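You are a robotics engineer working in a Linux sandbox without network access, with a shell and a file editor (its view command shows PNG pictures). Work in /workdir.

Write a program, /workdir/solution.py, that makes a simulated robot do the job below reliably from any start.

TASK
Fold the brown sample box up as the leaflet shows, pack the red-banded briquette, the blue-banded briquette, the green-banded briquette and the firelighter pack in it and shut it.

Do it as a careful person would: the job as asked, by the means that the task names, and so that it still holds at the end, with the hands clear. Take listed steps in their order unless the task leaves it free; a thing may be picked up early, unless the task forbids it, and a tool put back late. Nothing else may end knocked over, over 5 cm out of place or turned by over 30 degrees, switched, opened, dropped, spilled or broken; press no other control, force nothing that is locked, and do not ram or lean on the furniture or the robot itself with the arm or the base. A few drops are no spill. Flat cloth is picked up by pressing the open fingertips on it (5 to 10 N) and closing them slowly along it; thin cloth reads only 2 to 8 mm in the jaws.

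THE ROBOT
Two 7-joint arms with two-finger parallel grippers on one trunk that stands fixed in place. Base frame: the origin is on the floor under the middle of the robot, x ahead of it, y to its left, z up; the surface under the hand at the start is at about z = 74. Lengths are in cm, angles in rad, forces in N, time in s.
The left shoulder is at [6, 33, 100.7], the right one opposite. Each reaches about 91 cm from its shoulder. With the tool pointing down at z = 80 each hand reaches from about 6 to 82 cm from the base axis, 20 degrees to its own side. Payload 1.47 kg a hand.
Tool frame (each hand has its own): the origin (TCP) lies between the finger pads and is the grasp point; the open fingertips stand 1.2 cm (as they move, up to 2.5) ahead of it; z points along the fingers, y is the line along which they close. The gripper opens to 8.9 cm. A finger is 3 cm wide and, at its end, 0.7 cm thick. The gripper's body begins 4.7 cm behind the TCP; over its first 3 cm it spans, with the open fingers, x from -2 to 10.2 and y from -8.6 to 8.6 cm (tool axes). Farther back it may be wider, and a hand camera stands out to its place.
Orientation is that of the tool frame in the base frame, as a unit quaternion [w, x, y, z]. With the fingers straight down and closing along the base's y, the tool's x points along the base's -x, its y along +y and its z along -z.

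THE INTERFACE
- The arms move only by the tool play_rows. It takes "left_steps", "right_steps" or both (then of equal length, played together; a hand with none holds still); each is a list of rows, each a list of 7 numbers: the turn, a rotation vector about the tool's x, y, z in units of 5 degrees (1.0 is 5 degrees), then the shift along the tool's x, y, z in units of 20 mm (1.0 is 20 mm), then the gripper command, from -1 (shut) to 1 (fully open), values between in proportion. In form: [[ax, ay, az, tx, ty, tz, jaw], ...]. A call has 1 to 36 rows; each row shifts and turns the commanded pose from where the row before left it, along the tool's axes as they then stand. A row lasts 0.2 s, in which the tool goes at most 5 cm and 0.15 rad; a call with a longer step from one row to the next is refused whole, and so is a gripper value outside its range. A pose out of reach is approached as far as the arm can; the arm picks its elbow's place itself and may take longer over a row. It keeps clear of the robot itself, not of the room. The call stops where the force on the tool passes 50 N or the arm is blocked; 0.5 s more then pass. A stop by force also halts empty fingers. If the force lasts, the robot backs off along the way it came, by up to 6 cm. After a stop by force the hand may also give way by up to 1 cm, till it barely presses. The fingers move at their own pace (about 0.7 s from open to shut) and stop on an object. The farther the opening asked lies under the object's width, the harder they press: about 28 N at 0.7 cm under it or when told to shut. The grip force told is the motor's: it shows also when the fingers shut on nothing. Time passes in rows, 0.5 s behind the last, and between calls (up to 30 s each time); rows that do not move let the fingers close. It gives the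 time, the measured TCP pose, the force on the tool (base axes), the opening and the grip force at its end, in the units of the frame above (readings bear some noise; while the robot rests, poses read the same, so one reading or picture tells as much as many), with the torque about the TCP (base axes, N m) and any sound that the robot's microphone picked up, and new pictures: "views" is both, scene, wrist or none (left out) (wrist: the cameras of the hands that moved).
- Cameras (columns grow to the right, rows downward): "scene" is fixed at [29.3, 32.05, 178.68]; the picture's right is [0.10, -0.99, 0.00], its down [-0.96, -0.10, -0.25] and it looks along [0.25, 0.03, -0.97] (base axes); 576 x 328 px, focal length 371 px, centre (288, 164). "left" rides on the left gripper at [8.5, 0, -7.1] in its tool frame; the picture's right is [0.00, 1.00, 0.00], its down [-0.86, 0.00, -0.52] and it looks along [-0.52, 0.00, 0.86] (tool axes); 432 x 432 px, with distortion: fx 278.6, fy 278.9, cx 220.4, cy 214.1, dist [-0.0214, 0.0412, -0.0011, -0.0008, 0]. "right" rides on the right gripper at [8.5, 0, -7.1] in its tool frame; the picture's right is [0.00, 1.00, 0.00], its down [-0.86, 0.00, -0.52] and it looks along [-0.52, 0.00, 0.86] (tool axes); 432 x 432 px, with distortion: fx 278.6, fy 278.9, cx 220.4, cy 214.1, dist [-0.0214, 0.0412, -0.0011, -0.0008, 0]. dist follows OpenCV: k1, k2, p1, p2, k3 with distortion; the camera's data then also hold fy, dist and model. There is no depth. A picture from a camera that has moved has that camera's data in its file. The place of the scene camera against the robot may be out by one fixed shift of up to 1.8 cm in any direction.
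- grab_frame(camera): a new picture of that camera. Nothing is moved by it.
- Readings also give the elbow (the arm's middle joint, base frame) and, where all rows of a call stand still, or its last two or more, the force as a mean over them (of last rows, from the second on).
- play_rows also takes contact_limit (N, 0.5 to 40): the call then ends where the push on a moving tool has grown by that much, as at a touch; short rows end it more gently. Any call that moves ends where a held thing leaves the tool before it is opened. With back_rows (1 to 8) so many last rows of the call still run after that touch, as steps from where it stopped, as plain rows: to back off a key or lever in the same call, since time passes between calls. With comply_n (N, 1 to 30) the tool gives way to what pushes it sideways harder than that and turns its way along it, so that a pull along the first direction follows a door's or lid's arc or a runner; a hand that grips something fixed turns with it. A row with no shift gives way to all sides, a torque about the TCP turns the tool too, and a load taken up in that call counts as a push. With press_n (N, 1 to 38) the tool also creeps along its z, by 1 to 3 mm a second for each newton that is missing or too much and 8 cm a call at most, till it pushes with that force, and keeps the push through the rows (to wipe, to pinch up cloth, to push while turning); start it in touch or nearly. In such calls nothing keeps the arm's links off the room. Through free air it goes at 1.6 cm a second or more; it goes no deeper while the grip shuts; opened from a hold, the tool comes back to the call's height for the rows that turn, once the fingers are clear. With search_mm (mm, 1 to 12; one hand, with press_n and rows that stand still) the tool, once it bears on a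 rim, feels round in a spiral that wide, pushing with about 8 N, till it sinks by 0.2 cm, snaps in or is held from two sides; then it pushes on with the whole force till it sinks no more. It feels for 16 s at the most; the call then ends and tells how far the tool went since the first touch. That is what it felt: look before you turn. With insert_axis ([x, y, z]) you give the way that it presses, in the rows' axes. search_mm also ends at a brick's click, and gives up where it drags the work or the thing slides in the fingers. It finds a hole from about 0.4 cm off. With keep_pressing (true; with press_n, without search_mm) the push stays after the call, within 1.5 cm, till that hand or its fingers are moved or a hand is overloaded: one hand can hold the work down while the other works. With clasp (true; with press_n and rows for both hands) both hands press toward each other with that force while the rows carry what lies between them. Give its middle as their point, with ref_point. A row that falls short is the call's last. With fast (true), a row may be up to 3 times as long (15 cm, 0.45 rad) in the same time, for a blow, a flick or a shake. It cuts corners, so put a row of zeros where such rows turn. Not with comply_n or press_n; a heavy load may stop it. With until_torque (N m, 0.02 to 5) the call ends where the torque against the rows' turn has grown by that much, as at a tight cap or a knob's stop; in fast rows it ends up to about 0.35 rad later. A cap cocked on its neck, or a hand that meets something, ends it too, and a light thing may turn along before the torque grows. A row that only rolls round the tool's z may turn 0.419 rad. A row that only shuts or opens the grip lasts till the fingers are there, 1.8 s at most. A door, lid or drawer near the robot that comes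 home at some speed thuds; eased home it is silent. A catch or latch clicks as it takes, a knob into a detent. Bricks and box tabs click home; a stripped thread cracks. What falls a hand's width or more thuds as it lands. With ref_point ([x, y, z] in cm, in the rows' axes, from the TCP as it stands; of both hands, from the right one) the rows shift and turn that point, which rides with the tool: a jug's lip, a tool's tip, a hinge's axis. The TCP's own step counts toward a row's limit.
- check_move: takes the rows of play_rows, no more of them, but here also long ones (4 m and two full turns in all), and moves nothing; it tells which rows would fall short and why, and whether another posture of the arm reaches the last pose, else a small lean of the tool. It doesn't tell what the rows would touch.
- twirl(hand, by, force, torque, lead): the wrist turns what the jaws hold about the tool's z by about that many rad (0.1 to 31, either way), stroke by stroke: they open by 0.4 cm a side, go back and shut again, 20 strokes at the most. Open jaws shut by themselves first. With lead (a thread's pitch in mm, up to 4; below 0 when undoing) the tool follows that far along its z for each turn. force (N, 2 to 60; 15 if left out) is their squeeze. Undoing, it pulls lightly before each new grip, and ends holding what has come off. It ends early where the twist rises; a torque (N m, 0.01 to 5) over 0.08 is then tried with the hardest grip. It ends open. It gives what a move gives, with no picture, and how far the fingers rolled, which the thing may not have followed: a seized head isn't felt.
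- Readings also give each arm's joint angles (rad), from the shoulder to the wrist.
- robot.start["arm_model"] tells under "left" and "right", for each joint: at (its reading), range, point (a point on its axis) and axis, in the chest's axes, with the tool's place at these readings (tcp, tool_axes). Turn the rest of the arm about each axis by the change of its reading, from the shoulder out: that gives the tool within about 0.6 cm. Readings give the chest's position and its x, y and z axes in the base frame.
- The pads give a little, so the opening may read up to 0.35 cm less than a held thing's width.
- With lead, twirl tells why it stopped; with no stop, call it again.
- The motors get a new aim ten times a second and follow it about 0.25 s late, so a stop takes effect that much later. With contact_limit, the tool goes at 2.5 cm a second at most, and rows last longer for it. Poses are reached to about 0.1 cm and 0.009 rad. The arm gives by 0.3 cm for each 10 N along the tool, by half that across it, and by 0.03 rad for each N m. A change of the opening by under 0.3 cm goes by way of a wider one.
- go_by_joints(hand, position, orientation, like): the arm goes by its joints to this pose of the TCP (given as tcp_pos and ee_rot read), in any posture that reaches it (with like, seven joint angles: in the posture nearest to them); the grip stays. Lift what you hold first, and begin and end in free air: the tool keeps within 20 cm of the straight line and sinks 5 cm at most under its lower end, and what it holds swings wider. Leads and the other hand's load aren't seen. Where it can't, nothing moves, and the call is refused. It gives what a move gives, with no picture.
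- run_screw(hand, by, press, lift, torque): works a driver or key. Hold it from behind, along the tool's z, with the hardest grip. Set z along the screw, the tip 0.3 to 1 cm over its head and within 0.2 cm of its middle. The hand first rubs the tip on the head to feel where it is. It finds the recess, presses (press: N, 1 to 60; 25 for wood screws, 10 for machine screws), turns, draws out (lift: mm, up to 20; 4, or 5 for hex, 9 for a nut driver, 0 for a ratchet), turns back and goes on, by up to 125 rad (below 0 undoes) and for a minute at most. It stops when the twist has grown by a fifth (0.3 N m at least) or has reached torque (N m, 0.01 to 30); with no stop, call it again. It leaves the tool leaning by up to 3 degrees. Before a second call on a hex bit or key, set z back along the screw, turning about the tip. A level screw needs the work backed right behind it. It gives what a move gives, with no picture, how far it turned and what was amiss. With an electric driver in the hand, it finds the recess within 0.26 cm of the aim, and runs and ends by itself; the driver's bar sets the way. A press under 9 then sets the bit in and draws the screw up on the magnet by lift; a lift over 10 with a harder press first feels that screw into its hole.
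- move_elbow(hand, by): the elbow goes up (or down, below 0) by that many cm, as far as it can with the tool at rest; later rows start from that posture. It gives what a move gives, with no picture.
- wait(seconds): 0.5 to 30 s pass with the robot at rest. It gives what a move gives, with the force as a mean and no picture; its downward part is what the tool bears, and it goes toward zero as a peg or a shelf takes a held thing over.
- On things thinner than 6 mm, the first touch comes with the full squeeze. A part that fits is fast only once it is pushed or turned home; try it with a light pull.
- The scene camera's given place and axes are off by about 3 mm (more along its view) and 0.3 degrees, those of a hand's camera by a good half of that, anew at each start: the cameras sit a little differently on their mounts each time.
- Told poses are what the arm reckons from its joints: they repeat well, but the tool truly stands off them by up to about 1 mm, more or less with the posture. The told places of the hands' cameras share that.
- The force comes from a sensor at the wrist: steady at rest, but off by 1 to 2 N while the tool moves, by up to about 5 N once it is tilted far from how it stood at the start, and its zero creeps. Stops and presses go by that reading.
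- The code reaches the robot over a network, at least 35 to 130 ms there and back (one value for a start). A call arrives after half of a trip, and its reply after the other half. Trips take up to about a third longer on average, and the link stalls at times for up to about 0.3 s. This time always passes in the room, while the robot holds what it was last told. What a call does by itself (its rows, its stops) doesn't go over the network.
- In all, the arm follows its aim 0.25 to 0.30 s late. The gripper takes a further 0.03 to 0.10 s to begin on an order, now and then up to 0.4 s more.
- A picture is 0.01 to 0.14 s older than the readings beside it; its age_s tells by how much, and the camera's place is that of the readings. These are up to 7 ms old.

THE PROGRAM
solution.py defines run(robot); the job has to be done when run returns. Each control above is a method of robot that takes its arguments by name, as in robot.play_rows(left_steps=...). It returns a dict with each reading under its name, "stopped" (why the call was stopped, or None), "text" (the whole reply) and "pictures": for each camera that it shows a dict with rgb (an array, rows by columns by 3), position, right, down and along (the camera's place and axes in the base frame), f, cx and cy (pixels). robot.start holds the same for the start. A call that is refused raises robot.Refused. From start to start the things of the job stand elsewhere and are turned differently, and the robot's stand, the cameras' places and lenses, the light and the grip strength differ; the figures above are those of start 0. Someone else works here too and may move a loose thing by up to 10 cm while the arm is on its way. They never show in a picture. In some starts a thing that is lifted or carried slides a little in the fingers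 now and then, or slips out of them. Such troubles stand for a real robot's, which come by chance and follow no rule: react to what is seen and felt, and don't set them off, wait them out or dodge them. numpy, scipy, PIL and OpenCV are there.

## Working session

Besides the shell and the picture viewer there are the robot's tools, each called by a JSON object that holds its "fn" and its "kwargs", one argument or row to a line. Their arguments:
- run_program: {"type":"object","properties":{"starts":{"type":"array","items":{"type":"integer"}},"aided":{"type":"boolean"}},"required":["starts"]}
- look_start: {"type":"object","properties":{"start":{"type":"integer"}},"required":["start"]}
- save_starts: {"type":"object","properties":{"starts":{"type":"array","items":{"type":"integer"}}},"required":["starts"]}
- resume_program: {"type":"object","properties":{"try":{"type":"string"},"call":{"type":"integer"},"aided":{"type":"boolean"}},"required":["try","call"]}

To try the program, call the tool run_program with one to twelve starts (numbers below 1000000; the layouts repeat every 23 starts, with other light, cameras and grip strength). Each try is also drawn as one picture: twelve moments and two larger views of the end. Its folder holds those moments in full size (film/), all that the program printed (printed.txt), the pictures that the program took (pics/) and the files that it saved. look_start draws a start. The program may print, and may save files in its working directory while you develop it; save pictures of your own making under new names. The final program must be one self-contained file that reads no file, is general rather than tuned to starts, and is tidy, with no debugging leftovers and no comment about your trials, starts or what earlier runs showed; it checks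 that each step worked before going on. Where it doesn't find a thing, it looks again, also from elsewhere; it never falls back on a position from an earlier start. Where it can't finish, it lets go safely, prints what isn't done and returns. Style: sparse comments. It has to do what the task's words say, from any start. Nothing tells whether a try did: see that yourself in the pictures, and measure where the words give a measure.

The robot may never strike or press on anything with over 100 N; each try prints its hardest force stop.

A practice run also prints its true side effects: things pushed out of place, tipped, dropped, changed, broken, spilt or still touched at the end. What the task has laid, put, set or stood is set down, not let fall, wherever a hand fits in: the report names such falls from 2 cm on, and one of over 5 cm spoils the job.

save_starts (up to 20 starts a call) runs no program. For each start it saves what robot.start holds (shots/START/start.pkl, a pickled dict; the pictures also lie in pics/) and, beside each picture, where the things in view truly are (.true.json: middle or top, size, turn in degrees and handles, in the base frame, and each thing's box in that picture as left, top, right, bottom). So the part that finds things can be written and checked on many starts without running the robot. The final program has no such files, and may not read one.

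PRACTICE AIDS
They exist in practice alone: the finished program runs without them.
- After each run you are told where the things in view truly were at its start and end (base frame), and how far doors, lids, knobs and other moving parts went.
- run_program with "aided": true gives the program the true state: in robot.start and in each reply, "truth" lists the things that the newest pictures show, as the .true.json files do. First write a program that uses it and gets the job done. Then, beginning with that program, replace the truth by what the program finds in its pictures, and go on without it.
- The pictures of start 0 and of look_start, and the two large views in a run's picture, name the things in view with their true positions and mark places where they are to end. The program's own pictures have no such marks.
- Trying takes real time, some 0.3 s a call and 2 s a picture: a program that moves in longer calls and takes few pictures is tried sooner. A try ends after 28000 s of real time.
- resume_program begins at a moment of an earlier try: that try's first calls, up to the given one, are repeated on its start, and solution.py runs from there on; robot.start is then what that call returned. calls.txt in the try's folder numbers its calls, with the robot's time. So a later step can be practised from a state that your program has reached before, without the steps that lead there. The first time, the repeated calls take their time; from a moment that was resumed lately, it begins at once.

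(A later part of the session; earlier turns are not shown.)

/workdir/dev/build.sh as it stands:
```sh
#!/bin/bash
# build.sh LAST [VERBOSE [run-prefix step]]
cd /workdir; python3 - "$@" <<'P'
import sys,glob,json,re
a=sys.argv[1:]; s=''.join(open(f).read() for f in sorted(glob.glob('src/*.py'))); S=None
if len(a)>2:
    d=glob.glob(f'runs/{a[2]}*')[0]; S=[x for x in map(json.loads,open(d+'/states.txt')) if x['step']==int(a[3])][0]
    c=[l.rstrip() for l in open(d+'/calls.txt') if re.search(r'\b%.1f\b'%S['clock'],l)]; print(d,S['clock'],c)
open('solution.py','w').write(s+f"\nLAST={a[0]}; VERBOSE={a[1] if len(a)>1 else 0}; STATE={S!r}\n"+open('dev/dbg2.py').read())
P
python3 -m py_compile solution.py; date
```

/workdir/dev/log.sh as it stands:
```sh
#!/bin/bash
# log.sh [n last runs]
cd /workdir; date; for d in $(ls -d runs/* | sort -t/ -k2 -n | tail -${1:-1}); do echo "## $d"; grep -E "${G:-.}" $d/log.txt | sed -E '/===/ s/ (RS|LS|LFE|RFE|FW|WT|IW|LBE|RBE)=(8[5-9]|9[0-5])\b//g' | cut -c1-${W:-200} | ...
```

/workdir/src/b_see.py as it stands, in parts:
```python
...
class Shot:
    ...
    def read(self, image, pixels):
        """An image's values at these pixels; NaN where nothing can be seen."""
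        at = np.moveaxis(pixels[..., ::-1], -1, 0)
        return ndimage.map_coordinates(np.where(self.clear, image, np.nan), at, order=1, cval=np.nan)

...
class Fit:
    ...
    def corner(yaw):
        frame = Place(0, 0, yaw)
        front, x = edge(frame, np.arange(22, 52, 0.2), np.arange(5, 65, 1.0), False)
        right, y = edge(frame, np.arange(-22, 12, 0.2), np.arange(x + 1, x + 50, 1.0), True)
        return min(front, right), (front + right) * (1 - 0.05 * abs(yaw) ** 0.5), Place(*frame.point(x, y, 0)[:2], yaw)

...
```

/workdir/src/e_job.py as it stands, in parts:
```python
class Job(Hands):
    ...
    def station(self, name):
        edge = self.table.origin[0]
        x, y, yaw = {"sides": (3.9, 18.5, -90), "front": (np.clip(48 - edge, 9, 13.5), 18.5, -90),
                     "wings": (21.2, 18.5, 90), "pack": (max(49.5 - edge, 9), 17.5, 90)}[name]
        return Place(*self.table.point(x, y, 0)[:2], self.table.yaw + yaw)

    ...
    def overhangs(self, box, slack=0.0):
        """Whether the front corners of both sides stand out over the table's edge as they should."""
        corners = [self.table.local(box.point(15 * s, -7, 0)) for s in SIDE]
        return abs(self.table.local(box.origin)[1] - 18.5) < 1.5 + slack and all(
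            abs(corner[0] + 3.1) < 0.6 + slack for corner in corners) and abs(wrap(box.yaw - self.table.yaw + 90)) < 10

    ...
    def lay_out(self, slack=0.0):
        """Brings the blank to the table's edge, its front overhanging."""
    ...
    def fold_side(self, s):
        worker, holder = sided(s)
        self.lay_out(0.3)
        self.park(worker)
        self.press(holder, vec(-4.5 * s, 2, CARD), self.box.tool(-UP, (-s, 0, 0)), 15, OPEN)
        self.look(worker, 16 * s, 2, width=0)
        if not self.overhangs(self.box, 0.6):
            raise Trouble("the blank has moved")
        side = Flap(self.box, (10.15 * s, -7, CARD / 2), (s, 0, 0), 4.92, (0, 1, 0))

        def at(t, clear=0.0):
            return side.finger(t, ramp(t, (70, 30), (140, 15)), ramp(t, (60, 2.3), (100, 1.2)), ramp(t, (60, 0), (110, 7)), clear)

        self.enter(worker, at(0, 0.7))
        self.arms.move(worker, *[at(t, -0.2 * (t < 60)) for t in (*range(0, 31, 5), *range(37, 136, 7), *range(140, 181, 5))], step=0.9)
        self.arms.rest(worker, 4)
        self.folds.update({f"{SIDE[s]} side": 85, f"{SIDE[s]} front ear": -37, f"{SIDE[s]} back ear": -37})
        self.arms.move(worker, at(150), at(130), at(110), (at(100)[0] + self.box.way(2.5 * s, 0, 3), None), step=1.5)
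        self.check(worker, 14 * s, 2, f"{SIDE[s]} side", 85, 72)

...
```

{"fn": "run_program", "kwargs": {
  "starts": [0,9,15,21],
  "aided": true
}}

```text
start 0: the program ran to its end; ended at 233 s after 123 calls; force stops 0; side effects: sample box is still touched; picture: runs/044_start0/film.png
truly, at the start (base frame, cm): brown sample box middle [54.4, 17.7, 74.1], turned -95.0 degrees; red-banded briquette middle [46.5, 36.4, 75.7], turned -24.0 degrees; brown sample box inside top [54.5, 17.6, 74.3], turned -95.0 degrees; blue-banded briquette middle [53.5, 46.6, 75.7], turned -35.0 degrees; green-banded briquette middle [66.3, 36.1, 75.7], turned -9.0 degrees; firelighter pack middle [70.2, 46.2, 75.3], turned -40.0 degrees; brown sample box right front ear middle [43.3, 6.0, 74.1], turned to -0.0 degrees (shut 90.0, open 0.0); brown sample box right side middle [53.2, 5.1, 74.1], turned to 0.0 degrees (shut 90.0, open 0.0); brown sample box front wall middle [44.5, 18.5, 74.1], turned to -0.0 degrees (shut 90.0, open 0.0); brown sample box wall top middle [41.7, 18.8, 74.1], turned to -0.0 degrees (shut 90.0, open 0.0); brown sample box inner wall middle [39.0, 19.0, 74.1], turned to -0.0 degrees (shut 90.0, open 0.0); brown sample box right back ear middle [63.0, 4.2, 74.1], turned to 0.0 degrees (shut 90.0, open 0.0); brown sample box back wall middle [64.2, 16.8, 74.1], turned to -0.0 degrees (shut 90.0, open 0.0); brown sample box left front ear middle [45.5, 31.1, 74.1], turned to -0.0 degrees (shut 90.0, open 0.0); brown sample box right lid wing middle [72.8, 4.4, 74.1], turned to 0.0 degrees (shut 90.0, open 0.0); brown sample box left side middle [55.5, 30.2, 74.1], turned to 0.0 degrees (shut 90.0, open 0.0)
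truly, at the end (base frame, cm): brown sample box middle [42.8, 14.6, 74.1], turned -90.0 degrees; red-banded briquette middle [46.5, 36.4, 75.7], turned -24.0 degrees; brown sample box inside top [43.0, 14.6, 74.3], turned -90.0 degrees; blue-banded briquette middle [53.5, 46.6, 75.7], turned -35.0 degrees; green-banded briquette middle [66.3, 36.1, 75.7], turned -9.0 degrees; firelighter pack middle [70.2, 46.2, 75.3], turned -40.0 degrees; brown sample box right side middle [42.8, 4.2, 76.6], turned to 83.4 degrees (shut 90.0, open 0.0); brown sample box back wall middle [52.7, 14.6, 74.1], turned to 0.1 degrees (shut 90.0, open 0.0); brown sample box right back ear middle [52.0, 2.5, 76.4], turned to -39.8 degrees (shut 90.0, open 0.0); brown sample box front wall middle [33.0, 14.6, 74.1], turned to -0.3 degrees (shut 90.0, open 0.0); brown sample box right front ear middle [33.5, 2.4, 76.4], turned to -39.8 degrees (shut 90.0, open 0.0); brown sample box left side middle [42.8, 24.8, 76.6], turned to 88.9 degrees (shut 90.0, open 0.0); brown sample box wall top middle [30.2, 14.6, 74.1], turned to -0.0 degrees (shut 90.0, open 0.0); brown sample box lid middle [62.1, 14.6, 74.2], turned to -0.1 degrees (shut 90.0, open 0.0); brown sample box left back ear middle [52.0, 26.6, 76.6], turned to -40.4 degrees (shut 90.0, open 0.0); brown sample box inner wall middle [27.4, 14.6, 74.1], turned to -0.0 degrees (shut 90.0, open 0.0)
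truly, parts that move: brown sample box right front ear turns from 90 (shut) to 0 (open) degrees: -0 at the start, -78.2 to -0 on the way, -39.8 at the end; brown sample box right side turns from 90 (shut) to 0 (open) degrees: 0 at the start, 0 to 160.9 on the way, 83.4 at the end; brown sample box front wall turns from 90 (shut) to 0 (open) degrees: -0 at the start, -0.3 to -0 on the way, -0.3 at the end; brown sample box wall top turns from 90 (shut) to 0 (open) degrees: -0 at the start, -0 to -0 on the way, -0 at the end; brown sample box inner wall turns from 90 (shut) to 0 (open) degrees: -0 at the start, -0 to -0 on the way, -0 at the end; brown sample box right back ear turns from 90 (shut) to 0 (open) degrees: 0 at the start, -78.1 to 0.2 on the way, -39.8 at the end; brown sample box back wall turns from 90 (shut) to 0 (open) degrees: -0 at the start, -0 to 0.1 on the way, 0.1 at the end; brown sample box left front ear turns from 90 (shut) to 0 (open) degrees: -0 at the start, -78.9 to -0 on the way, -40.3 at the end

start 9: the program ran to its end; ended at 261 s after 134 calls; force stops 0; side effects: sample box is still touched; picture: runs/044_start9/film.png
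truly, at the start (base frame, cm): brown sample box middle [55.3, 6.0, 74.1], turned -117.0 degrees; red-banded briquette middle [41.4, 36.1, 75.7], turned 53.0 degrees; brown sample box inside top [55.4, 5.9, 74.3], turned -117.0 degrees; blue-banded briquette middle [41.5, 49.7, 75.7], turned 172.0 degrees; green-banded briquette middle [59.5, 30.5, 75.7], turned 5.0 degrees; firelighter pack middle [52.8, 39.7, 75.3], turned 95.0 degrees; brown sample box right front ear middle [40.7, -0.8, 74.1], turned to -0.0 degrees (shut 90.0, open 0.0); brown sample box inner wall middle [41.5, 12.9, 74.1], turned to 0.0 degrees (shut 90.0, open 0.0); brown sample box wall top middle [44.0, 11.7, 74.1], turned to 0.0 degrees (shut 90.0, open 0.0); brown sample box front wall middle [46.5, 10.4, 74.1], turned to -0.0 degrees (shut 90.0, open 0.0); brown sample box right side middle [49.6, -5.3, 74.1], turned to 0.0 degrees (shut 90.0, open 0.0); brown sample box left front ear middle [52.1, 21.7, 74.1], turned to -0.0 degrees (shut 90.0, open 0.0); brown sample box right back ear middle [58.3, -9.7, 74.1], turned to 0.0 degrees (shut 90.0, open 0.0); brown sample box left side middle [61.0, 17.2, 74.1], turned to 0.0 degrees (shut 90.0, open 0.0); brown sample box back wall middle [64.1, 1.5, 74.1], turned to -0.0 degrees (shut 90.0, open 0.0); brown sample box left back ear middle [69.7, 12.7, 74.1], turned to 0.0 degrees (shut 90.0, open 0.0)
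truly, at the end (base frame, cm): brown sample box middle [38.5, 9.6, 74.1], turned -90.0 degrees; red-banded briquette middle [41.4, 36.1, 75.7], turned 53.0 degrees; brown sample box inside top [38.7, 9.6, 74.3], turned -90.0 degrees; blue-banded briquette middle [41.5, 49.7, 75.7], turned 172.0 degrees; firelighter pack middle [52.8, 39.7, 75.3], turned 95.0 degrees; brown sample box right side middle [38.5, -0.6, 76.6], turned to 90.1 degrees (shut 90.0, open 0.0); brown sample box back wall middle [48.4, 9.6, 74.1], turned to 0.1 degrees (shut 90.0, open 0.0); brown sample box right back ear middle [47.6, -2.4, 76.6], turned to -41.3 degrees (shut 90.0, open 0.0); brown sample box front wall middle [28.6, 9.6, 74.1], turned to -0.2 degrees (shut 90.0, open 0.0); brown sample box right front ear middle [29.2, -2.5, 76.6], turned to -41.2 degrees (shut 90.0, open 0.0); brown sample box left side middle [38.5, 19.7, 76.6], turned to 89.9 degrees (shut 90.0, open 0.0); brown sample box wall top middle [25.8, 9.6, 74.1], turned to 0.0 degrees (shut 90.0, open 0.0); brown sample box lid middle [57.7, 9.5, 74.2], turned to -0.1 degrees (shut 90.0, open 0.0); brown sample box left back ear middle [47.6, 21.5, 76.6], turned to -41.2 degrees (shut 90.0, open 0.0); brown sample box inner wall middle [23.1, 9.6, 74.1], turned to 0.0 degrees (shut 90.0, open 0.0); brown sample box right lid wing middle [58.0, -2.0, 74.2], turned to 0.4 degrees (shut 90.0, open 0.0)
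truly, parts that move: brown sample box right front ear turns from 90 (shut) to 0 (open) degrees: -0 at the start, -78.9 to -0 on the way, -41.2 at the end; brown sample box inner wall turns from 90 (shut) to 0 (open) degrees: 0 at the start, 0 to 0 on the way, 0 at the end; brown sample box wall top turns from 90 (shut) to 0 (open) degrees: 0 at the start, 0 to 0 on the way, 0 at the end; brown sample box front wall turns from 90 (shut) to 0 (open) degrees: -0 at the start, -0.2 to -0 on the way, -0.2 at the end; brown sample box right side turns from 90 (shut) to 0 (open) degrees: 0 at the start, 0 to 161.4 on the way, 90.1 at the end; brown sample box left front ear turns from 90 (shut) to 0 (open) degrees: -0 at the start, -78.8 to -0 on the way, -41.2 at the end; brown sample box right back ear turns from 90 (shut) to 0 (open) degrees: 0 at the start, -78.9 to 0.3 on the way, -41.3 at the end; brown sample box left side turns from 90 (shut) to 0 (open) degrees: 0 at the start, 0 to 161.4 on the way, 89.9 at the end

start 15: the program ran to its end; ended at 311 s after 170 calls; force stops 0; side effects: sample box is still touched; picture: runs/044_start15/film.png
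truly, at the start (base frame, cm): brown sample box middle [52.7, 9.5, 74.1], turned -128.0 degrees; red-banded briquette middle [50.6, 42.8, 75.7], turned 160.0 degrees; brown sample box inside top [52.9, 9.4, 74.3], turned -128.0 degrees; blue-banded briquette middle [50.9, 32.8, 75.7], turned 115.0 degrees; green-banded briquette middle [67.0, 33.6, 75.7], turned 6.0 degrees; firelighter pack middle [39.3, 34.1, 75.3], turned 69.0 degrees; brown sample box right side middle [44.9, -0.4, 74.1], turned to -0.0 degrees (shut 90.0, open 0.0); brown sample box right back ear middle [52.6, -6.5, 74.1], turned to 0.0 degrees (shut 90.0, open 0.0); brown sample box right front ear middle [37.1, 5.8, 74.1], turned to -0.0 degrees (shut 90.0, open 0.0); brown sample box inner wall middle [40.6, 19.1, 74.1], turned to 0.0 degrees (shut 90.0, open 0.0); brown sample box left front ear middle [52.7, 25.6, 74.1], turned to -0.0 degrees (shut 90.0, open 0.0); brown sample box back wall middle [60.5, 3.4, 74.1], turned to 0.0 degrees (shut 90.0, open 0.0); brown sample box wall top middle [42.8, 17.4, 74.1], turned to 0.0 degrees (shut 90.0, open 0.0); brown sample box front wall middle [45.0, 15.6, 74.1], turned to -0.0 degrees (shut 90.0, open 0.0); brown sample box right lid wing middle [60.9, -11.7, 74.1], turned to 0.0 degrees (shut 90.0, open 0.0); brown sample box lid middle [67.8, -2.4, 74.1], turned to 0.0 degrees (shut 90.0, open 0.0)
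truly, at the end (base frame, cm): brown sample box middle [38.0, 9.6, 74.1], turned -90.0 degrees; red-banded briquette middle [50.6, 42.8, 75.7], turned 160.0 degrees; brown sample box inside top [38.2, 9.6, 74.3], turned -90.0 degrees; green-banded briquette middle [67.0, 33.6, 75.7], turned 6.0 degrees; firelighter pack middle [41.8, 36.8, 75.3], turned 0.0 degrees; brown sample box right side middle [38.0, -0.7, 76.6], turned to 88.6 degrees (shut 90.0, open 0.0); brown sample box back wall middle [47.9, 9.5, 74.1], turned to 0.1 degrees (shut 90.0, open 0.0); brown sample box right back ear middle [47.1, -2.5, 76.5], turned to -40.1 degrees (shut 90.0, open 0.0); brown sample box front wall middle [28.2, 9.6, 74.1], turned to -0.6 degrees (shut 90.0, open 0.0); brown sample box right front ear middle [28.7, -2.5, 76.5], turned to -40.1 degrees (shut 90.0, open 0.0); brown sample box left side middle [38.1, 19.7, 76.6], turned to 89.4 degrees (shut 90.0, open 0.0); brown sample box wall top middle [25.4, 9.6, 74.1], turned to 0.0 degrees (shut 90.0, open 0.0); brown sample box lid middle [57.3, 9.4, 74.2], turned to -0.1 degrees (shut 90.0, open 0.0); brown sample box left back ear middle [47.3, 21.5, 76.6], turned to -40.8 degrees (shut 90.0, open 0.0); brown sample box inner wall middle [22.6, 9.6, 74.1], turned to -0.0 degrees (shut 90.0, open 0.0); brown sample box right lid wing middle [57.5, -2.1, 74.2], turned to 0.3 degrees (shut 90.0, open 0.0)
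truly, parts that move: brown sample box right side turns from 90 (shut) to 0 (open) degrees: -0 at the start, -0 to 161 on the way, 88.6 at the end; brown sample box right back ear turns from 90 (shut) to 0 (open) degrees: 0 at the start, -78.5 to 0.3 on the way, -40.1 at the end; brown sample box right front ear turns from 90 (shut) to 0 (open) degrees: -0 at the start, -78.6 to 0.1 on the way, -40.1 at the end; brown sample box inner wall turns from 90 (shut) to 0 (open) degrees: 0 at the start, 0 to 0 on the way, -0 at the end; brown sample box left front ear turns from 90 (shut) to 0 (open) degrees: -0 at the start, -78.9 to -0 on the way, -40.7 at the end; brown sample box back wall turns from 90 (shut) to 0 (open) degrees: 0 at the start, -0.1 to 0.1 on the way, 0.1 at the end; brown sample box wall top turns from 90 (shut) to 0 (open) degrees: 0 at the start, 0 to 0 on the way, 0 at the end; brown sample box front wall turns from 90 (shut) to 0 (open) degrees: -0 at the start, -0.6 to -0 on the way, -0.6 at the end

start 21: the program ran to its end; ended at 263 s after 143 calls; force stops 0; side effects: sample box is still touched; picture: runs/044_start21/film.png
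truly, at the start (base frame, cm): brown sample box middle [52.7, 6.5, 74.1], turned -59.0 degrees; red-banded briquette middle [55.1, 32.8, 75.7], turned 43.0 degrees; brown sample box inside top [52.8, 6.6, 74.3], turned -59.0 degrees; blue-banded briquette middle [44.8, 40.4, 75.7], turned -90.0 degrees; green-banded briquette middle [37.4, 31.2, 75.7], turned 71.0 degrees; firelighter pack middle [61.7, 41.2, 75.3], turned -174.0 degrees; brown sample box wall top middle [41.8, -0.1, 74.1], turned to -0.0 degrees (shut 90.0, open 0.0); brown sample box inner wall middle [39.5, -1.5, 74.1], turned to -0.0 degrees (shut 90.0, open 0.0); brown sample box front wall middle [44.2, 1.4, 74.1], turned to -0.0 degrees (shut 90.0, open 0.0); brown sample box left front ear middle [37.6, 12.1, 74.1], turned to -0.0 degrees (shut 90.0, open 0.0); brown sample box left side middle [46.2, 17.3, 74.1], turned to 0.0 degrees (shut 90.0, open 0.0); brown sample box right front ear middle [50.6, -9.5, 74.1], turned to -0.0 degrees (shut 90.0, open 0.0); brown sample box left back ear middle [54.6, 22.3, 74.1], turned to 0.0 degrees (shut 90.0, open 0.0); brown sample box left lid wing middle [63.5, 26.4, 74.1], turned to 0.0 degrees (shut 90.0, open 0.0); brown sample box right side middle [59.2, -4.3, 74.1], turned to 0.0 degrees (shut 90.0, open 0.0); brown sample box back wall middle [61.1, 11.6, 74.1], turned to -0.0 degrees (shut 90.0, open 0.0)
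truly, at the end (base frame, cm): brown sample box middle [38.5, 9.4, 74.1], turned -89.0 degrees; red-banded briquette middle [55.1, 32.8, 75.7], turned 43.0 degrees; brown sample box inside top [38.7, 9.4, 74.3], turned -89.0 degrees; blue-banded briquette middle [44.8, 40.4, 75.7], turned -90.0 degrees; green-banded briquette middle [37.4, 31.2, 75.7], turned 71.0 degrees; firelighter pack middle [61.7, 41.2, 75.3], turned -174.0 degrees; brown sample box right side middle [38.6, -0.8, 76.6], turned to 88.3 degrees (shut 90.0, open 0.0); brown sample box back wall middle [48.4, 9.6, 74.1], turned to 0.1 degrees (shut 90.0, open 0.0); brown sample box right back ear middle [47.9, -2.4, 76.5], turned to -39.9 degrees (shut 90.0, open 0.0); brown sample box front wall middle [28.6, 9.3, 74.1], turned to -0.4 degrees (shut 90.0, open 0.0); brown sample box right front ear middle [29.4, -2.8, 76.5], turned to -39.9 degrees (shut 90.0, open 0.0); brown sample box left side middle [38.3, 19.6, 76.6], turned to 88.9 degrees (shut 90.0, open 0.0); brown sample box wall top middle [25.8, 9.2, 74.1], turned to 0.0 degrees (shut 90.0, open 0.0); brown sample box lid middle [57.7, 9.7, 74.2], turned to -0.1 degrees (shut 90.0, open 0.0); brown sample box inner wall middle [23.1, 9.2, 74.1], turned to 0.0 degrees (shut 90.0, open 0.0); brown sample box left back ear middle [47.5, 21.5, 76.6], turned to -40.5 degrees (shut 90.0, open 0.0)
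truly, parts that move: brown sample box wall top turns from 90 (shut) to 0 (open) degrees: -0 at the start, -0 to -0 on the way, 0 at the end; brown sample box inner wall turns from 90 (shut) to 0 (open) degrees: -0 at the start, -0 to -0 on the way, 0 at the end; brown sample box front wall turns from 90 (shut) to 0 (open) degrees: -0 at the start, -0.4 to -0 on the way, -0.4 at the end; brown sample box left front ear turns from 90 (shut) to 0 (open) degrees: -0 at the start, -78.9 to -0 on the way, -40.4 at the end; brown sample box left side turns from 90 (shut) to 0 (open) degrees: 0 at the start, 0 to 161.4 on the way, 88.9 at the end; brown sample box right front ear turns from 90 (shut) to 0 (open) degrees: -0 at the start, -78.4 to -0 on the way, -39.9 at the end; brown sample box left back ear turns from 90 (shut) to 0 (open) degrees: 0 at the start, -78.8 to 0.3 on the way, -40.5 at the end; brown sample box left lid wing turns from 90 (shut) to 0 (open) degrees: 0 at the start, 0 to 0.3 on the way, 0.3 at the end
```

```bash
cd /workdir && G='fit|===|Trouble|>>|SHORT|MOVED|mounts|straighten' W=150 dev/log.sh 4
```

```text
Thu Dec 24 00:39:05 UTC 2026
## runs/044_start0
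2s === 0 laying out the blank box(54.4,17.7,-95)
   >> stopped in row 2 (left hand): the held thing left the tool; the commanded pose is now the measured one []
38s   fit#1 OK [ 5.6 18.6] -89.8 err [-0.21 -0.16  0.2 ] 116 0.7  
55s   fit#2 OK [ 4.  18.3] -89.6 err [-0.16 -0.1   0.43] 131 0.78  
55s === 1 measuring the blank box(42.9,14.4,-90)
71s === 2 measuring the blank box(42.9,14.4,-90)
mounts [ 0.13 -0.01 -0.3  -0.    0.    0.  ] [-0.09  0.02 -0.08 -0.   -0.   -0.  ] table [38.62 -3.78] 0.0
94s === 3 the right side box(42.9,14.4,-90)
116s   fit#3 OK [ 4.2 18.1] -89.2 err [-0.06 -0.23  0.79] 60 0.65  
138s   fit#4 OK [ 4.4 18.4] -88.7 err [-0.08 -0.38  0.32] 68 0.67 RS=86/88 RFE=-40/-40 RBE=-38/-40 
138s === 4 the left side box(43.4,14.5,-89) RFE=-40 RBE=-40 lF[-4  0 14]
161s   fit#5 OK [ 4.9 18.6] -89.1 err [-0.12  0.01 -0.06] 83 0.9 RS=86/88 RFE=-40/-40 RBE=-38/-40 
Trouble: the blank has moved
173s   fit#6 OK [ 5.1 18.5] -88.9 err [-0.06  0.2   0.08] 160 0.91 RS=90/88 RFE=-39/-40 RBE=-41/-40 
191s   fit#7 OK [ 3.9 18.3] -89.6 err [-0.07  0.04  0.37] 181 0.88 RS=85/83 RFE=-40/-40 RBE=-40/-40 
210s   fit#8 OK [ 3.9 18.5] -89.8 err [-0.06 -0.03  0.21] 81 0.87 RS=85/83 RFE=-40/-40 RBE=-40/-40 
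233s   fit#9 OK [ 4.2 18.5] -90.0 err [-0.08 -0.03 -0.01] 90 0.92 RS=85/83 RFE=-40/-40 RBE=-40/-40 LS=87/89 LFE=-40/-40 LBE=-39/-40 
233s === DONE box(42.8,14.6,-90) RS=83 RFE=-40 LFE=-40 RBE=-40 LBE=-40 rF[ 3  0 14]
## runs/044_start15
2s === 0 laying out the blank box(52.7,9.5,-128)
76s   fit#1 OK [19.3 18.8] -128.4 err [ 0.01 -0.12 -0.37] 111 0.94  
   >> stopped in row 2 (left hand): the held thing left the tool; the commanded pose is now the measured one []
99s   fit#2 OK [ 3.2 24. ] -116.7 err [ 0.07 -0.2   0.26] 142 0.88  
   >> stopped in row 2 (left hand): the held thing left the tool; the commanded pose is now the measured one []
120s   fit#3 OK [ 8.8 25.4] -100.4 err [-0.02 -0.28 -0.4 ] 127 0.77  
   >> stopped in row 2 (left hand): the held thing left the tool; the commanded pose is now the measured one []
141s   fit#4 OK [ 2.8 19.5] -95.4 err [ 0.04 -0.12 -0.41] 136 0.82  
159s   fit#5 OK [ 4.4 19.8] -92.0 err [ 0.01 -0.1  -0.01] 133 0.81  
178s   fit#6 OK [ 3.9 18.6] -90.9 err [ 0.03 -0.06  0.06] 138 0.84  
178s === 1 measuring the blank box(37.3,9.4,-91)
194s === 2 measuring the blank box(37.3,9.4,-91)
mounts [0.   0.02 0.16 0.   0.   0.  ] [-0.03  0.    0.01 -0.   -0.   -0.  ] table [33.43 -9.03] 0.0
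216s === 3 the right side box(37.3,9.4,-91)
237s   fit#7 OK [ 3.9 18.3] -90.2 err [ 0.16 -0.02  0.77] 88 0.95  
261s   fit#8 OK [ 4.2 18.3] -89.5 err [ 0.09 -0.08  0.48] 97 0.97 RS=85/89 RFE=-37/-40 RBE=-40/-40 
261s === 4 the left side box(37.7,9.4,-90) RFE=-40 RBE=-40 lF[-3 -1 15]
287s   fit#9 OK [ 4.1 18.6] -90.5 err [ 0.03 -0.23 -0.55] 82 0.91 RS=85/89 RFE=-37/-40 RBE=-40/-40 
311s   fit#10 OK [ 4.3 18.5] -90.7 err [ 0.11 -0.23 -0.74] 86 0.89 RS=85/89 RFE=-37/-40 RBE=-40/-40 LS=86/89 LFE=-39/-41 LBE=-39/-41 
311s === DONE box(38.0,9.6,-90) RFE=-40 LFE=-41 RBE=-40 LBE=-41 rF[ 3 -1 14]
## runs/044_start21
2s === 0 laying out the blank box(52.7,6.5,-59)
   >> stopped in row 2 (left hand): the held thing left the tool; the commanded pose is now the measured one []
38s   fit#1 OK [ 2.5 13.2] -71.0 err [-0.   -0.04 -0.04] 97 0.85  
57s   fit#2 OK [ 6.7 12.2] -81.1 err [ 0.04 -0.03 -0.13] 100 0.89  
76s   fit#3 OK [ 4.4 18.2] -83.5 err [-0.07 -0.07 -0.52] 146 0.9  
98s   fit#4 OK [ 4.  17.1] -87.1 err [-0.03 -0.04 -0.13] 151 0.9  
119s   fit#5 OK [ 4.7 18.6] -88.0 err [ 0.   -0.05 -0.03] 149 0.9  
136s   fit#6 OK [ 3.9 18.3] -89.5 err [-0.09 -0.02 -0.46] 155 0.93  
136s === 1 measuring the blank box(37.8,9.2,-89)
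151s === 2 measuring the blank box(37.8,9.2,-89)
mounts [ 0.02  0.08 -0.14 -0.    0.    0.  ] [ 0.02  0.16 -0.25 -0.   -0.   -0.  ] table [33.84 -8.96] 0.0
172s === 3 the right side box(37.8,9.2,-89)
194s   fit#7 OK [ 4.  18.1] -89.0 err [ 0.02 -0.06 -0.01] 84 0.95  
216s   fit#8 OK [ 4.2 18.2] -88.6 err [ 0.06 -0.04  0.4 ] 95 0.95 RS=86/88 RFE=-38/-40 RBE=-39/-40 
216s === 4 the left side box(38.1,9.3,-89) RFE=-40 RBE=-40 lF[-3 -1 14]
240s   fit#9 OK [ 4.4 18.4] -89.2 err [-0.02 -0.01 -0.17] 89 0.97 RS=86/88 RFE=-38/-40 RBE=-39/-40 
263s   fit#10 OK [ 4.6 18.3] -89.3 err [ 0.05 -0.03 -0.31] 85 0.86 RS=86/88 RFE=-38/-40 RBE=-39/-40 LS=87/89 LFE=-39/-40 LBE=-40/-40 
263s === DONE box(38.5,9.4,-89) RFE=-40 LFE=-40 RBE=-40 LBE=-40 rF[ 3 -1 15]
## runs/044_start9
2s === 0 laying out the blank box(55.3,6.0,-117)
   >> stopped in row 2 (left hand): the held thing left the tool; the commanded pose is now the measured one []
41s   fit#1 OK [ 7.4 15.7] -103.4 err [-0.15  0.06 -0.43] 112 0.84  
62s   fit#2 OK [ 4.5 19.5] -94.2 err [-0.23  0.16 -0.22] 149 0.89  
84s   fit#3 OK [ 3.8 20.3] -91.9 err [-0.24  0.18  0.14] 156 0.93  
   >> stopped in row 2 (left hand): the held thing left the tool; the commanded pose is now the measured one []
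105s   fit#4 OK [ 4.3 18.4] -90.9 err [-0.18  0.2   0.14] 152 0.9  
123s   fit#5 OK [ 4.  18.6] -90.5 err [-0.24  0.19 -0.5 ] 147 0.89  
123s === 1 measuring the blank box(37.8,9.4,-90)
139s === 2 measuring the blank box(37.8,9.4,-90)
mounts [ 0.28  0.16 -0.07 -0.    0.    0.  ] [ 0.02 -0.01 -0.05 -0.   -0.   -0.  ] table [33.99 -8.83] 0.0
162s === 3 the right side box(37.8,9.4,-90)
186s   fit#6 OK [ 3.9 18.3] -90.2 err [-0.12  0.1  -0.22] 83 0.89  
211s   fit#7 OK [ 4.2 18.4] -89.7 err [-0.07 -0.02  0.28] 93 0.91 RS=87/90 RFE=-40/-41 RBE=-40/-41 
211s === 4 the left side box(38.2,9.5,-90) RFE=-41 RBE=-41 lF[-3 -1 14]
238s   fit#8 OK [ 4.1 18.3] -90.2 err [ 0.08 -0.08 -0.18] 88 0.95 RS=87/90 RFE=-40/-41 RBE=-40/-41 
261s   fit#9 OK [ 4.4 18.3] -90.4 err [ 0.13 -0.09 -0.39] 90 0.91 RS=87/90 RFE=-40/-41 RBE=-40/-41 LS=87/90 LFE=-40/-41 LBE=-39/-41 
261s === DONE box(38.5,9.6,-90) RFE=-41 LFE=-41 RBE=-41 LBE=-41 rF[ 3  1 14]
```

```bash
cd /workdir && python3 - <<'E'
s=open('src/e_job.py').read()
s=s.replace('"sides": (3.9, 18.5, -90)','"sides": (3.7, 18.5, -90)').replace('abs(corner[0] + 3.1) < 0.6 + slack','abs(corner[0] + 3.3) < 0.6 + slack').replace('self.lay_out(0.3)','self.lay_out(0.4)').replace('self.overhangs(self.box, 0.6)','self.overhangs(self.box, 0.75)')
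open('src/e_job.py','w').write(s)
E
dev/build.sh 22 1
```

```text
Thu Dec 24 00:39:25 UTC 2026
```

{"fn": "run_program", "kwargs": {
  "starts": [0,12],
  "aided": true
}}

```text
start 0: the program ran to its end; ended at 773 s after 424 calls; force stops 0; side effects: none; picture: runs/045_start0/film.png
truly, at the start (base frame, cm): brown sample box middle [54.4, 17.7, 74.1], turned -95.0 degrees; red-banded briquette middle [46.5, 36.4, 75.7], turned -24.0 degrees; brown sample box inside top [54.5, 17.6, 74.3], turned -95.0 degrees; blue-banded briquette middle [53.5, 46.6, 75.7], turned -35.0 degrees; green-banded briquette middle [66.3, 36.1, 75.7], turned -9.0 degrees; firelighter pack middle [70.2, 46.2, 75.3], turned -40.0 degrees; brown sample box right front ear middle [43.3, 6.0, 74.1], turned to -0.0 degrees (shut 90.0, open 0.0); brown sample box right side middle [53.2, 5.1, 74.1], turned to 0.0 degrees (shut 90.0, open 0.0); brown sample box front wall middle [44.5, 18.5, 74.1], turned to -0.0 degrees (shut 90.0, open 0.0); brown sample box wall top middle [41.7, 18.8, 74.1], turned to -0.0 degrees (shut 90.0, open 0.0); brown sample box inner wall middle [39.0, 19.0, 74.1], turned to -0.0 degrees (shut 90.0, open 0.0); brown sample box right back ear middle [63.0, 4.2, 74.1], turned to 0.0 degrees (shut 90.0, open 0.0); brown sample box back wall middle [64.2, 16.8, 74.1], turned to -0.0 degrees (shut 90.0, open 0.0); brown sample box left front ear middle [45.5, 31.1, 74.1], turned to -0.0 degrees (shut 90.0, open 0.0); brown sample box right lid wing middle [72.8, 4.4, 74.1], turned to 0.0 degrees (shut 90.0, open 0.0); brown sample box left side middle [55.5, 30.2, 74.1], turned to 0.0 degrees (shut 90.0, open 0.0)
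truly, at the end (base frame, cm): brown sample box middle [60.4, 14.6, 74.1], turned 89.0 degrees; red-banded briquette middle [46.5, 36.4, 75.7], turned -24.0 degrees; brown sample box inside top [60.3, 14.6, 74.3], turned 89.0 degrees; blue-banded briquette middle [53.5, 46.6, 75.7], turned -35.0 degrees; green-banded briquette middle [66.3, 36.1, 75.7], turned -9.0 degrees; firelighter pack middle [70.2, 46.2, 75.3], turned -40.0 degrees; brown sample box left lid wing middle [40.8, 3.4, 75.7], turned to 1.3 degrees (shut 90.0, open 0.0); folded green t-shirt middle [65.7, -21.9, 77.1], turned -89.0 degrees; folded green t-shirt middle [66.0, -21.5, 75.0], turned -91.0 degrees; brown sample box left back ear middle [53.4, 7.3, 76.6], turned to 93.8 degrees (shut 90.0, open 0.0); brown sample box right lid wing middle [41.4, 24.7, 77.5], turned to 89.7 degrees (shut 90.0, open 0.0); brown sample box left side middle [60.2, 4.4, 76.6], turned to 89.2 degrees (shut 90.0, open 0.0); brown sample box right back ear middle [53.6, 22.2, 76.6], turned to 91.9 degrees (shut 90.0, open 0.0); brown sample box right side middle [60.6, 24.8, 76.6], turned to 89.0 degrees (shut 90.0, open 0.0); brown sample box lid middle [41.3, 15.0, 75.6], turned to -0.1 degrees (shut 90.0, open 0.0); brown sample box back wall middle [50.6, 14.8, 74.5], turned to 7.2 degrees (shut 90.0, open 0.0)
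truly, parts that move: brown sample box right front ear turns from 90 (shut) to 0 (open) degrees: -0 at the start, -77.7 to 143 on the way, 89.6 at the end; brown sample box right side turns from 90 (shut) to 0 (open) degrees: 0 at the start, 0 to 160.8 on the way, 89 at the end; brown sample box front wall turns from 90 (shut) to 0 (open) degrees: -0 at the start, -0.2 to 90.6 on the way, 89.5 at the end; brown sample box wall top turns from 90 (shut) to 0 (open) degrees: -0 at the start, -0 to 97.6 on the way, 82.6 at the end; brown sample box inner wall turns from 90 (shut) to 0 (open) degrees: -0 at the start, -0 to 105.6 on the way, 96.5 at the end; brown sample box right back ear turns from 90 (shut) to 0 (open) degrees: 0 at the start, -77.7 to 168.7 on the way, 91.9 at the end; brown sample box back wall turns from 90 (shut) to 0 (open) degrees: -0 at the start, -0.1 to 30.9 on the way, 7.2 at the end; brown sample box left front ear turns from 90 (shut) to 0 (open) degrees: -0 at the start, -78.8 to 146.5 on the way, 89.6 at the end

start 12: the program crashed; ended at 409 s after 243 calls; force stops 0; side effects: sample box left side is still touched; picture: runs/045_start12/film.png
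truly, at the start (base frame, cm): brown sample box middle [53.9, 18.0, 74.1], turned -105.0 degrees; red-banded briquette middle [44.2, 44.1, 75.7], turned -69.0 degrees; brown sample box inside top [54.1, 18.0, 74.3], turned -105.0 degrees; blue-banded briquette middle [43.0, 56.5, 75.7], turned 147.0 degrees; green-banded briquette middle [72.3, 48.5, 75.7], turned 103.0 degrees; firelighter pack middle [58.6, 58.5, 75.3], turned 13.0 degrees; brown sample box right front ear middle [41.0, 8.4, 74.1], turned to -0.0 degrees (shut 90.0, open 0.0); brown sample box right side middle [50.7, 5.8, 74.1], turned to 0.0 degrees (shut 90.0, open 0.0); brown sample box front wall middle [44.3, 20.5, 74.1], turned to -0.0 degrees (shut 90.0, open 0.0); brown sample box wall top middle [41.6, 21.2, 74.1], turned to -0.0 degrees (shut 90.0, open 0.0); brown sample box inner wall middle [39.0, 21.9, 74.1], turned to 0.0 degrees (shut 90.0, open 0.0); brown sample box right back ear middle [60.2, 3.4, 74.1], turned to 0.0 degrees (shut 90.0, open 0.0); brown sample box back wall middle [63.5, 15.5, 74.1], turned to -0.0 degrees (shut 90.0, open 0.0); brown sample box left front ear middle [47.4, 32.8, 74.1], turned to -0.0 degrees (shut 90.0, open 0.0); brown sample box left side middle [57.1, 30.2, 74.1], turned to 0.0 degrees (shut 90.0, open 0.0); brown sample box right lid wing middle [69.9, 1.9, 74.1], turned to 0.0 degrees (shut 90.0, open 0.0)
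truly, at the end (base frame, cm): brown sample box middle [47.6, 19.1, 74.1], turned -90.0 degrees; red-banded briquette middle [44.2, 44.1, 75.7], turned -69.0 degrees; brown sample box inside top [47.8, 19.1, 74.3], turned -90.0 degrees; blue-banded briquette middle [43.0, 56.5, 75.7], turned 147.0 degrees; green-banded briquette middle [72.3, 48.5, 75.7], turned 103.0 degrees; firelighter pack middle [58.6, 58.5, 75.3], turned 13.0 degrees; brown sample box left side middle [47.6, 29.2, 76.6], turned to 90.0 degrees (shut 90.0, open 0.0); brown sample box left back ear middle [55.2, 26.6, 76.6], turned to 79.5 degrees (shut 90.0, open 0.0); brown sample box left front ear middle [39.8, 26.3, 76.6], turned to 75.6 degrees (shut 90.0, open 0.0); brown sample box inner wall middle [32.2, 19.0, 74.2], turned to -0.0 degrees (shut 90.0, open 0.0); brown sample box back wall middle [57.5, 19.1, 74.1], turned to 0.1 degrees (shut 90.0, open 0.0); brown sample box wall top middle [35.0, 19.0, 74.2], turned to -0.0 degrees (shut 90.0, open 0.0); brown sample box front wall middle [37.8, 19.0, 74.2], turned to 0.0 degrees (shut 90.0, open 0.0); brown sample box left lid wing middle [67.1, 30.8, 74.2], turned to 0.3 degrees (shut 90.0, open 0.0); brown sample box right front ear middle [40.1, 11.4, 77.0], turned to 79.0 degrees (shut 90.0, open 0.0); brown sample box right back ear middle [55.3, 11.3, 76.9], turned to 79.5 degrees (shut 90.0, open 0.0)
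truly, parts that move: brown sample box right front ear turns from 90 (shut) to 0 (open) degrees: -0 at the start, -78 to 146.1 on the way, 79 at the end; brown sample box right side turns from 90 (shut) to 0 (open) degrees: 0 at the start, 0 to 160.9 on the way, 82.3 at the end; brown sample box front wall turns from 90 (shut) to 0 (open) degrees: -0 at the start, -0.2 to 0.2 on the way, 0 at the end; brown sample box wall top turns from 90 (shut) to 0 (open) degrees: -0 at the start, -0 to -0 on the way, -0 at the end; brown sample box inner wall turns from 90 (shut) to 0 (open) degrees: 0 at the start, 0 to 0 on the way, -0 at the end; brown sample box right back ear turns from 90 (shut) to 0 (open) degrees: 0 at the start, -78 to 147 on the way, 79.5 at the end; brown sample box back wall turns from 90 (shut) to 0 (open) degrees: -0 at the start, -0.1 to 0.1 on the way, 0.1 at the end; brown sample box left front ear turns from 90 (shut) to 0 (open) degrees: -0 at the start, -78.9 to 140.2 on the way, 75.6 at the end
Traceback (most recent call last):
  File "solution.py", line 1390, in run
    if LAST>=len(todo)-1: job.withdraw(); tr('end',True)
                          ~~~~~~~~~~~~^^
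  File "solution.py", line 725, in withdraw
    self.park(hand)
    ~~~~~~~~~^^^^^^
  File "solution.py", line 715, in park
    self.arms.travel(hand, (self.table.point(6, 54 if hand == "left" else -12, 22), downward(0)), 16)
    ~~~~~~~~~~~~~~~~^^^^^^^^^^^^^^^^^^^^^^^^^^^^^^^^^^^^^^^^^^^^^^^^^^^^^^^^^^^^^^^^^^^^^^^^^^^^^^^^^
  File "solution.py", line 252, in travel
    self.move(hand, (vec(p[0], p[1], TABLE + height), R), **options)
    ~~~~~~~~~^^^^^^^^^^^^^^^^^^^^^^^^^^^^^^^^^^^^^^^^^^^^^^^^^^^^^^^
  File "solution.py", line 180, in move
    raise Trouble(stopped)
<run_path>.Trouble: the right hand fell 4.3 cm short
```

```bash
cd /workdir && sed -n '/=== 5 /,$p' runs/045_start12/log.txt | cut -c1-170 | head -90
```

```text
210s === 5 the left back ear box(38.3,20.1,-91) RS=89 LS=90 RFE=-40 LFE=-41 RBE=-40 LBE=-41 rF[ 3  0 14]
219s   fit#8 OK [ 4.6 19. ] -90.5 err [0.05 0.04 0.53] 183 0.92 RS=90/89 RFE=-40/-40 RBE=-40/-40 LS=91/90 LFE=-41/-41 LBE=-41/-41 
226s     pinch:750 r w5.5 box(38.3,20.1,-91)
228s     pinch:751 r w1.2 box(38.3,20.1,-91)
229s     bear_down:728 r w1.1 STOP box(38.3,20.1,-91)
232s     bear_down:731 r w0.3 box(38.4,20.2,-90) rF[ 3 -3 13]
235s     carry:767 r w0.3 box(47.2,19.6,-90) rF[-1  0  2]
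237s     carry:768 r w0.3 box(47.2,19.6,-90) rF[ 2 -2 11]
240s   fit#9 OK [13.2 18.3] -89.8 err [ 0.27 -0.21  0.24] 110 0.93 RS=89/90 RFE=-42/-40 RBE=-40/-40 LS=90/89 LFE=-40/-41 LBE=-41/-41 
245s     fold_ear:998 l w0.0 box(47.2,19.6,-90) rF[ 2 -2 12]
250s     fold_ear:999 l w0.0 box(47.3,19.5,-89) LS=83 LBE=147 rF[ 3 -2 12]
252s     fold_ear:1000 l w0.0 box(47.3,19.5,-89) rF[ 3 -1 12]
254s     fold_ear:1002 l w0.0 box(47.3,19.5,-89) LBE=80 rF[ 2 -1 12]
258s   fit#10 OK [13.3 18.3] -89.6 err [ 0.25 -0.23 -0.62] 96 0.94 RS=88/90 RFE=-43/-40 RBE=-40/-40 LS=90/83 LFE=-42/-41 LBE=75/80 
258s === 6 the left front ear box(47.3,19.6,-89) RS=90 LS=83 RFE=-40 LFE=-41 RBE=-40 LBE=80 rF[ 2 -1 12]
261s   fit#11 OK [13.3 18.3] -89.5 err [ 0.27 -0.25  0.46] 94 0.95 RS=87/90 RFE=-42/-40 RBE=-40/-40 LS=90/83 LFE=-44/-41 LBE=75/80 
266s     fold_ear:998 l w0.0 box(47.3,19.6,-90) rF[ 2 -1 11]
271s     fold_ear:999 l w0.0 box(47.4,19.6,-90) LFE=140 rF[ 1 -1 12]
272s     fold_ear:1000 l w0.0 box(47.4,19.6,-90) rF[ 1 -1 12]
275s     fold_ear:1002 l w0.0 box(47.4,19.6,-90) LFE=76 rF[ 2 -1 12]
279s   fit#12 OK [13.4 18.4] -89.8 err [ 0.18 -0.23  0.21] 101 0.96 RS=86/90 RFE=-42/-40 RBE=-40/-40 LS=83/83 LFE=75/76 LBE=70/80 
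279s === 7 the right back ear box(47.4,19.6,-90) RS=90 LS=83 RFE=-40 LFE=76 RBE=-40 LBE=80 rF[ 1  0 12]
292s   fit#13 OK [13.4 18.4] -89.7 err [ 0.24 -0.12  0.28] 136 0.96 RS=90/89 RFE=-40/-40 RBE=-41/-40 LS=84/83 LFE=76/76 LBE=70/80 
299s     pinch:750 l w5.5 box(47.3,19.7,-90)
300s     pinch:751 l w1.2 box(47.3,19.5,-90)
302s     bear_down:728 l w1.2 STOP box(47.4,19.5,-90)
305s     bear_down:731 l w0.3 box(47.4,19.5,-90) LS=90 lF[-1 -3 12]
309s   fit#14 OK [13.7 18.5] -89.7 err [-0.05  0.08  0.34] 98 0.86 RS=90/89 RFE=-39/-40 RBE=-40/-40 LS=96/90 LFE=73/76 LBE=70/80 
314s     fold_ear:998 r w0.0 box(47.5,19.5,-90) lF[-1 -3 12]
320s     fold_ear:999 r w0.0 box(47.5,19.5,-90) RS=83 RBE=147 lF[-2 -3 11]
321s     fold_ear:1000 r w0.0 box(47.5,19.5,-90) lF[-2 -3 12]
323s     fold_ear:1002 r w0.0 box(47.5,19.5,-90) RBE=80 lF[-2 -4 12]
328s   fit#15 OK [13.8 18.5] -89.5 err [-0.02  0.09  0.47] 77 0.81 RS=90/83 RFE=-40/-40 RBE=75/80 LS=95/90 LFE=73/76 LBE=70/80 
328s === 8 the right front ear box(47.5,19.5,-90) RS=83 LS=90 RFE=-40 LFE=76 RBE=80 LBE=80 lF[-1 -4 12]
331s   fit#16 OK [13.8 18.5] -89.6 err [-0.04  0.07  0.44] 74 0.8 RS=91/83 RFE=-41/-40 RBE=75/80 LS=98/90 LFE=71/76 LBE=70/80 
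337s     fold_ear:998 r w0.0 box(47.6,19.5,-90) lF[-1 -3 12]
342s     fold_ear:999 r w0.0 box(47.6,19.5,-90) RFE=146 lF[-1 -3 11]
343s     fold_ear:1000 r w0.0 box(47.6,19.5,-90) lF[-1 -3 11]
346s     fold_ear:1002 r w0.0 box(47.6,19.5,-90) RFE=79 lF[-1 -2 11]
350s   fit#17 OK [13.9 18.5] -89.6 err [-0.    0.01  0.45] 84 0.82 RS=83/82 RFE=73/79 RBE=72/80 LS=95/90 LFE=75/76 LBE=70/80 
350s === 9 the front wall box(47.6,19.5,-90) RS=82 LS=90 RFE=79 LFE=76 RBE=80 LBE=80 lF[ 0 -2 11]
352s   fit#18 OK [13.9 18.5] -89.6 err [-0.01  0.03  0.37] 75 0.88 RS=83/82 RFE=73/79 RBE=71/80 LS=92/90 LFE=78/76 LBE=70/80 
   SHORT the right hand fell 4.0 cm short | .9 cm and 0.105 rad) | right joints allow a turn about the tool's z of: [2.793, -3.665] | chest position: [-0.01, 0.01, 100.7]
    right [28.87 19.5  85.94] [ 68.  23.   6. 109. -37.  47.  22.] goal [25.86 21.37 84.  ]
   CHECK right hand would fall short: row 1 (row 1: the arm would meet the other arm; short by 4.0 cm and 0.244 rad; no clear posture reaches the last pose from here; it 
   straighten right [ 68.  23.   6. 109. -37.  47.  22.] -> [ 68.  23.   6. 109. -37.  47.  22.] 0.0s miss 4.0
   SHORT the right hand fell 9.3 cm short | .0 cm and 0.122 rad) | right joints allow a turn about the tool's z of: [2.793, -3.665] | chest position: [-0.01, 0.01, 100.7]
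    right [28.9  19.47 85.96] [ 68.  23.   6. 109. -37.  47.  22.] goal [25.86 21.37 77.43]
   CHECK right hand would fall short: row 1 (row 1: the arm would meet the other arm; short by 9.0 cm and 0.244 rad; no clear posture reaches the last pose from here; it 
Trouble: the right hand fell 9.3 cm short
358s     withdraw:723 r w0.0 box(47.6,19.5,-90) lF[ 0 -2 11]
359s     withdraw:724 r w0.0 STOP box(47.6,19.5,-90) lF[ 0 -2 11]
   SHORT the right hand fell 6.6 cm short |  1.1 cm and 0.0 rad) | right joints allow a turn about the tool's z of: [2.793, -3.491] | chest position: [-0.01, 0.01, 100.7]
    right [28.7  19.46 86.28] [ 68.  22.   6. 109. -37.  48.  22.] goal [25.9  19.46 92.29]
   CHECK right hand would fall short: row 1 (row 1: the arm would meet the other arm; short by 6.6 cm and 0.0 rad; no clear posture reaches the last pose from here; it do
375s   fit#19 OK [13.6 18. ] -89.7 err [ 0.17 -0.14  0.28] 113 0.9 RS=83/82 RFE=83/79 RBE=70/80 LS=91/90 LFE=80/76 LBE=71/80 
379s   fit#20 OK [13.6 18. ] -89.7 err [ 0.16 -0.17  0.26] 127 0.94 RS=83/82 RFE=81/79 RBE=78/80 LS=91/90 LFE=81/76 LBE=71/80 
385s     pinch:750 l w5.5 box(47.5,19.2,-90)
387s     pinch:751 l w1.3 box(47.5,19.2,-90)
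389s     bear_down:728 l w1.3 STOP box(47.5,19.3,-90)
391s     bear_down:731 l w0.3 box(47.6,19.1,-90) lF[ 0 -5 12]
395s   fit#21 OK [13.9 18. ] -89.4 err [0.03 0.04 0.59] 75 0.91 RS=83/82 RFE=81/79 RBE=75/80 LS=92/90 LFE=77/76 LBE=71/80 
   SHORT the right hand fell 3.4 cm short | .3 cm and 0.087 rad) | right joints allow a turn about the tool's z of: [0.175, -3.491] | chest position: [-0.01, 0.01, 100.7]
    right [28.21 19.04 85.65] [ 67.  22.   8. 111. -41.  47.  23.] goal [25.86 20.85 84.  ]
   CHECK right hand would fall short: row 1 (row 1: the arm would meet the other arm; short by 3.4 cm and 0.209 rad; no clear posture reaches the last pose from here; it 
   straighten right [ 67.  22.   8. 111. -41.  47.  23.] -> [ 67.  22.   8. 111. -41.  47.  23.] 0.0s miss 3.4
   SHORT the right hand fell 8.8 cm short | .7 cm and 0.105 rad) | right joints allow a turn about the tool's z of: [0.175, -3.491] | chest position: [-0.01, 0.01, 100.7]
    right [28.22 19.04 85.66] [ 67.  22.   8. 111. -41.  47.  23.] goal [25.86 20.85 77.43]
   CHECK right hand would fall short: row 1 (row 1: the arm would meet the other arm; short by 8.8 cm and 0.209 rad; no clear posture reaches the last pose from here; it 
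Trouble: the right hand fell 8.8 cm short
401s     withdraw:723 r w0.0 box(47.6,19.1,-90) lF[ 0 -3 11]
402s     withdraw:724 r w0.0 STOP box(47.6,19.1,-90) lF[ 0 -3 11]
   SHORT the right hand fell 7.0 cm short |  1.4 cm and 0.0 rad) | right joints allow a turn about the tool's z of: [0.175, -3.491] | chest position: [-0.01, 0.01, 100.7]
    right [28.22 19.04 85.66] [ 67.  22.   8. 111. -41.  47.  23.] goal [25.06 19.01 91.91]
   CHECK right hand would fall short: row 1 (row 1: the arm would meet the other arm; short by 7.0 cm and 0.0 rad; no clear posture reaches the last pose from here; it do
   SHORT the right hand fell 4.3 cm short |  2.2 cm and 0.0 rad) | right joints allow a turn about the tool's z of: [0.175, -3.491] | chest position: [-0.01, 0.01, 100.7]
    right [28.22 19.04 85.66] [ 67.  22.   8. 111. -41.  47.  23.] goal [28.22 19.04 90.  ]
   CHECK right hand would fall short: row 1 (row 1: the arm would meet the other arm; short by 4.3 cm and 0.0 rad; another posture of the arm reaches the last pose)
Trouble: the right hand fell 4.3 cm short
404s     withdraw:723 r w0.0 box(47.6,19.1,-90) lF[ 0 -3 12]
405s     withdraw:724 r w0.0 STOP box(47.6,19.1,-90) lF[ 0 -3 12]
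   SHORT the right hand fell 7.0 cm short |  1.4 cm and 0.0 rad) | right joints allow a turn about the tool's z of: [0.175, -3.491] | chest position: [-0.01, 0.01, 100.7]
    right [28.22 19.04 85.66] [ 67.  22.   8. 111. -41.  47.  23.] goal [25.06 19.01 91.91]
   CHECK right hand would fall short: row 1 (row 1: the arm would meet the other arm; short by 7.0 cm and 0.0 rad; no clear posture reaches the last pose from here; it do
   SHORT the right hand fell 4.3 cm short |  2.2 cm and 0.0 rad) | right joints allow a turn about the tool's z of: [0.175, -3.491] | chest position: [-0.01, 0.01, 100.7]
    right [28.22 19.04 85.66] [ 67.  22.   8. 111. -41.  47.  23.] goal [28.22 19.04 90.  ]
   CHECK right hand would fall short: row 1 (row 1: the arm would meet the other arm; short by 4.3 cm and 0.0 rad; another posture of the arm reaches the last pose)
Trouble: the right hand fell 4.3 cm short
406s === GAVE UP the right hand fell 4.3 cm short box(47.6,19.1,-90) RS=82 LS=90 RFE=79 LFE=76 RBE=80 LBE=80 lF[ 0 -3 11]
407s     withdraw:723 r w0.0 box(47.6,19.1,-90) lF[-1 -3 12]
```

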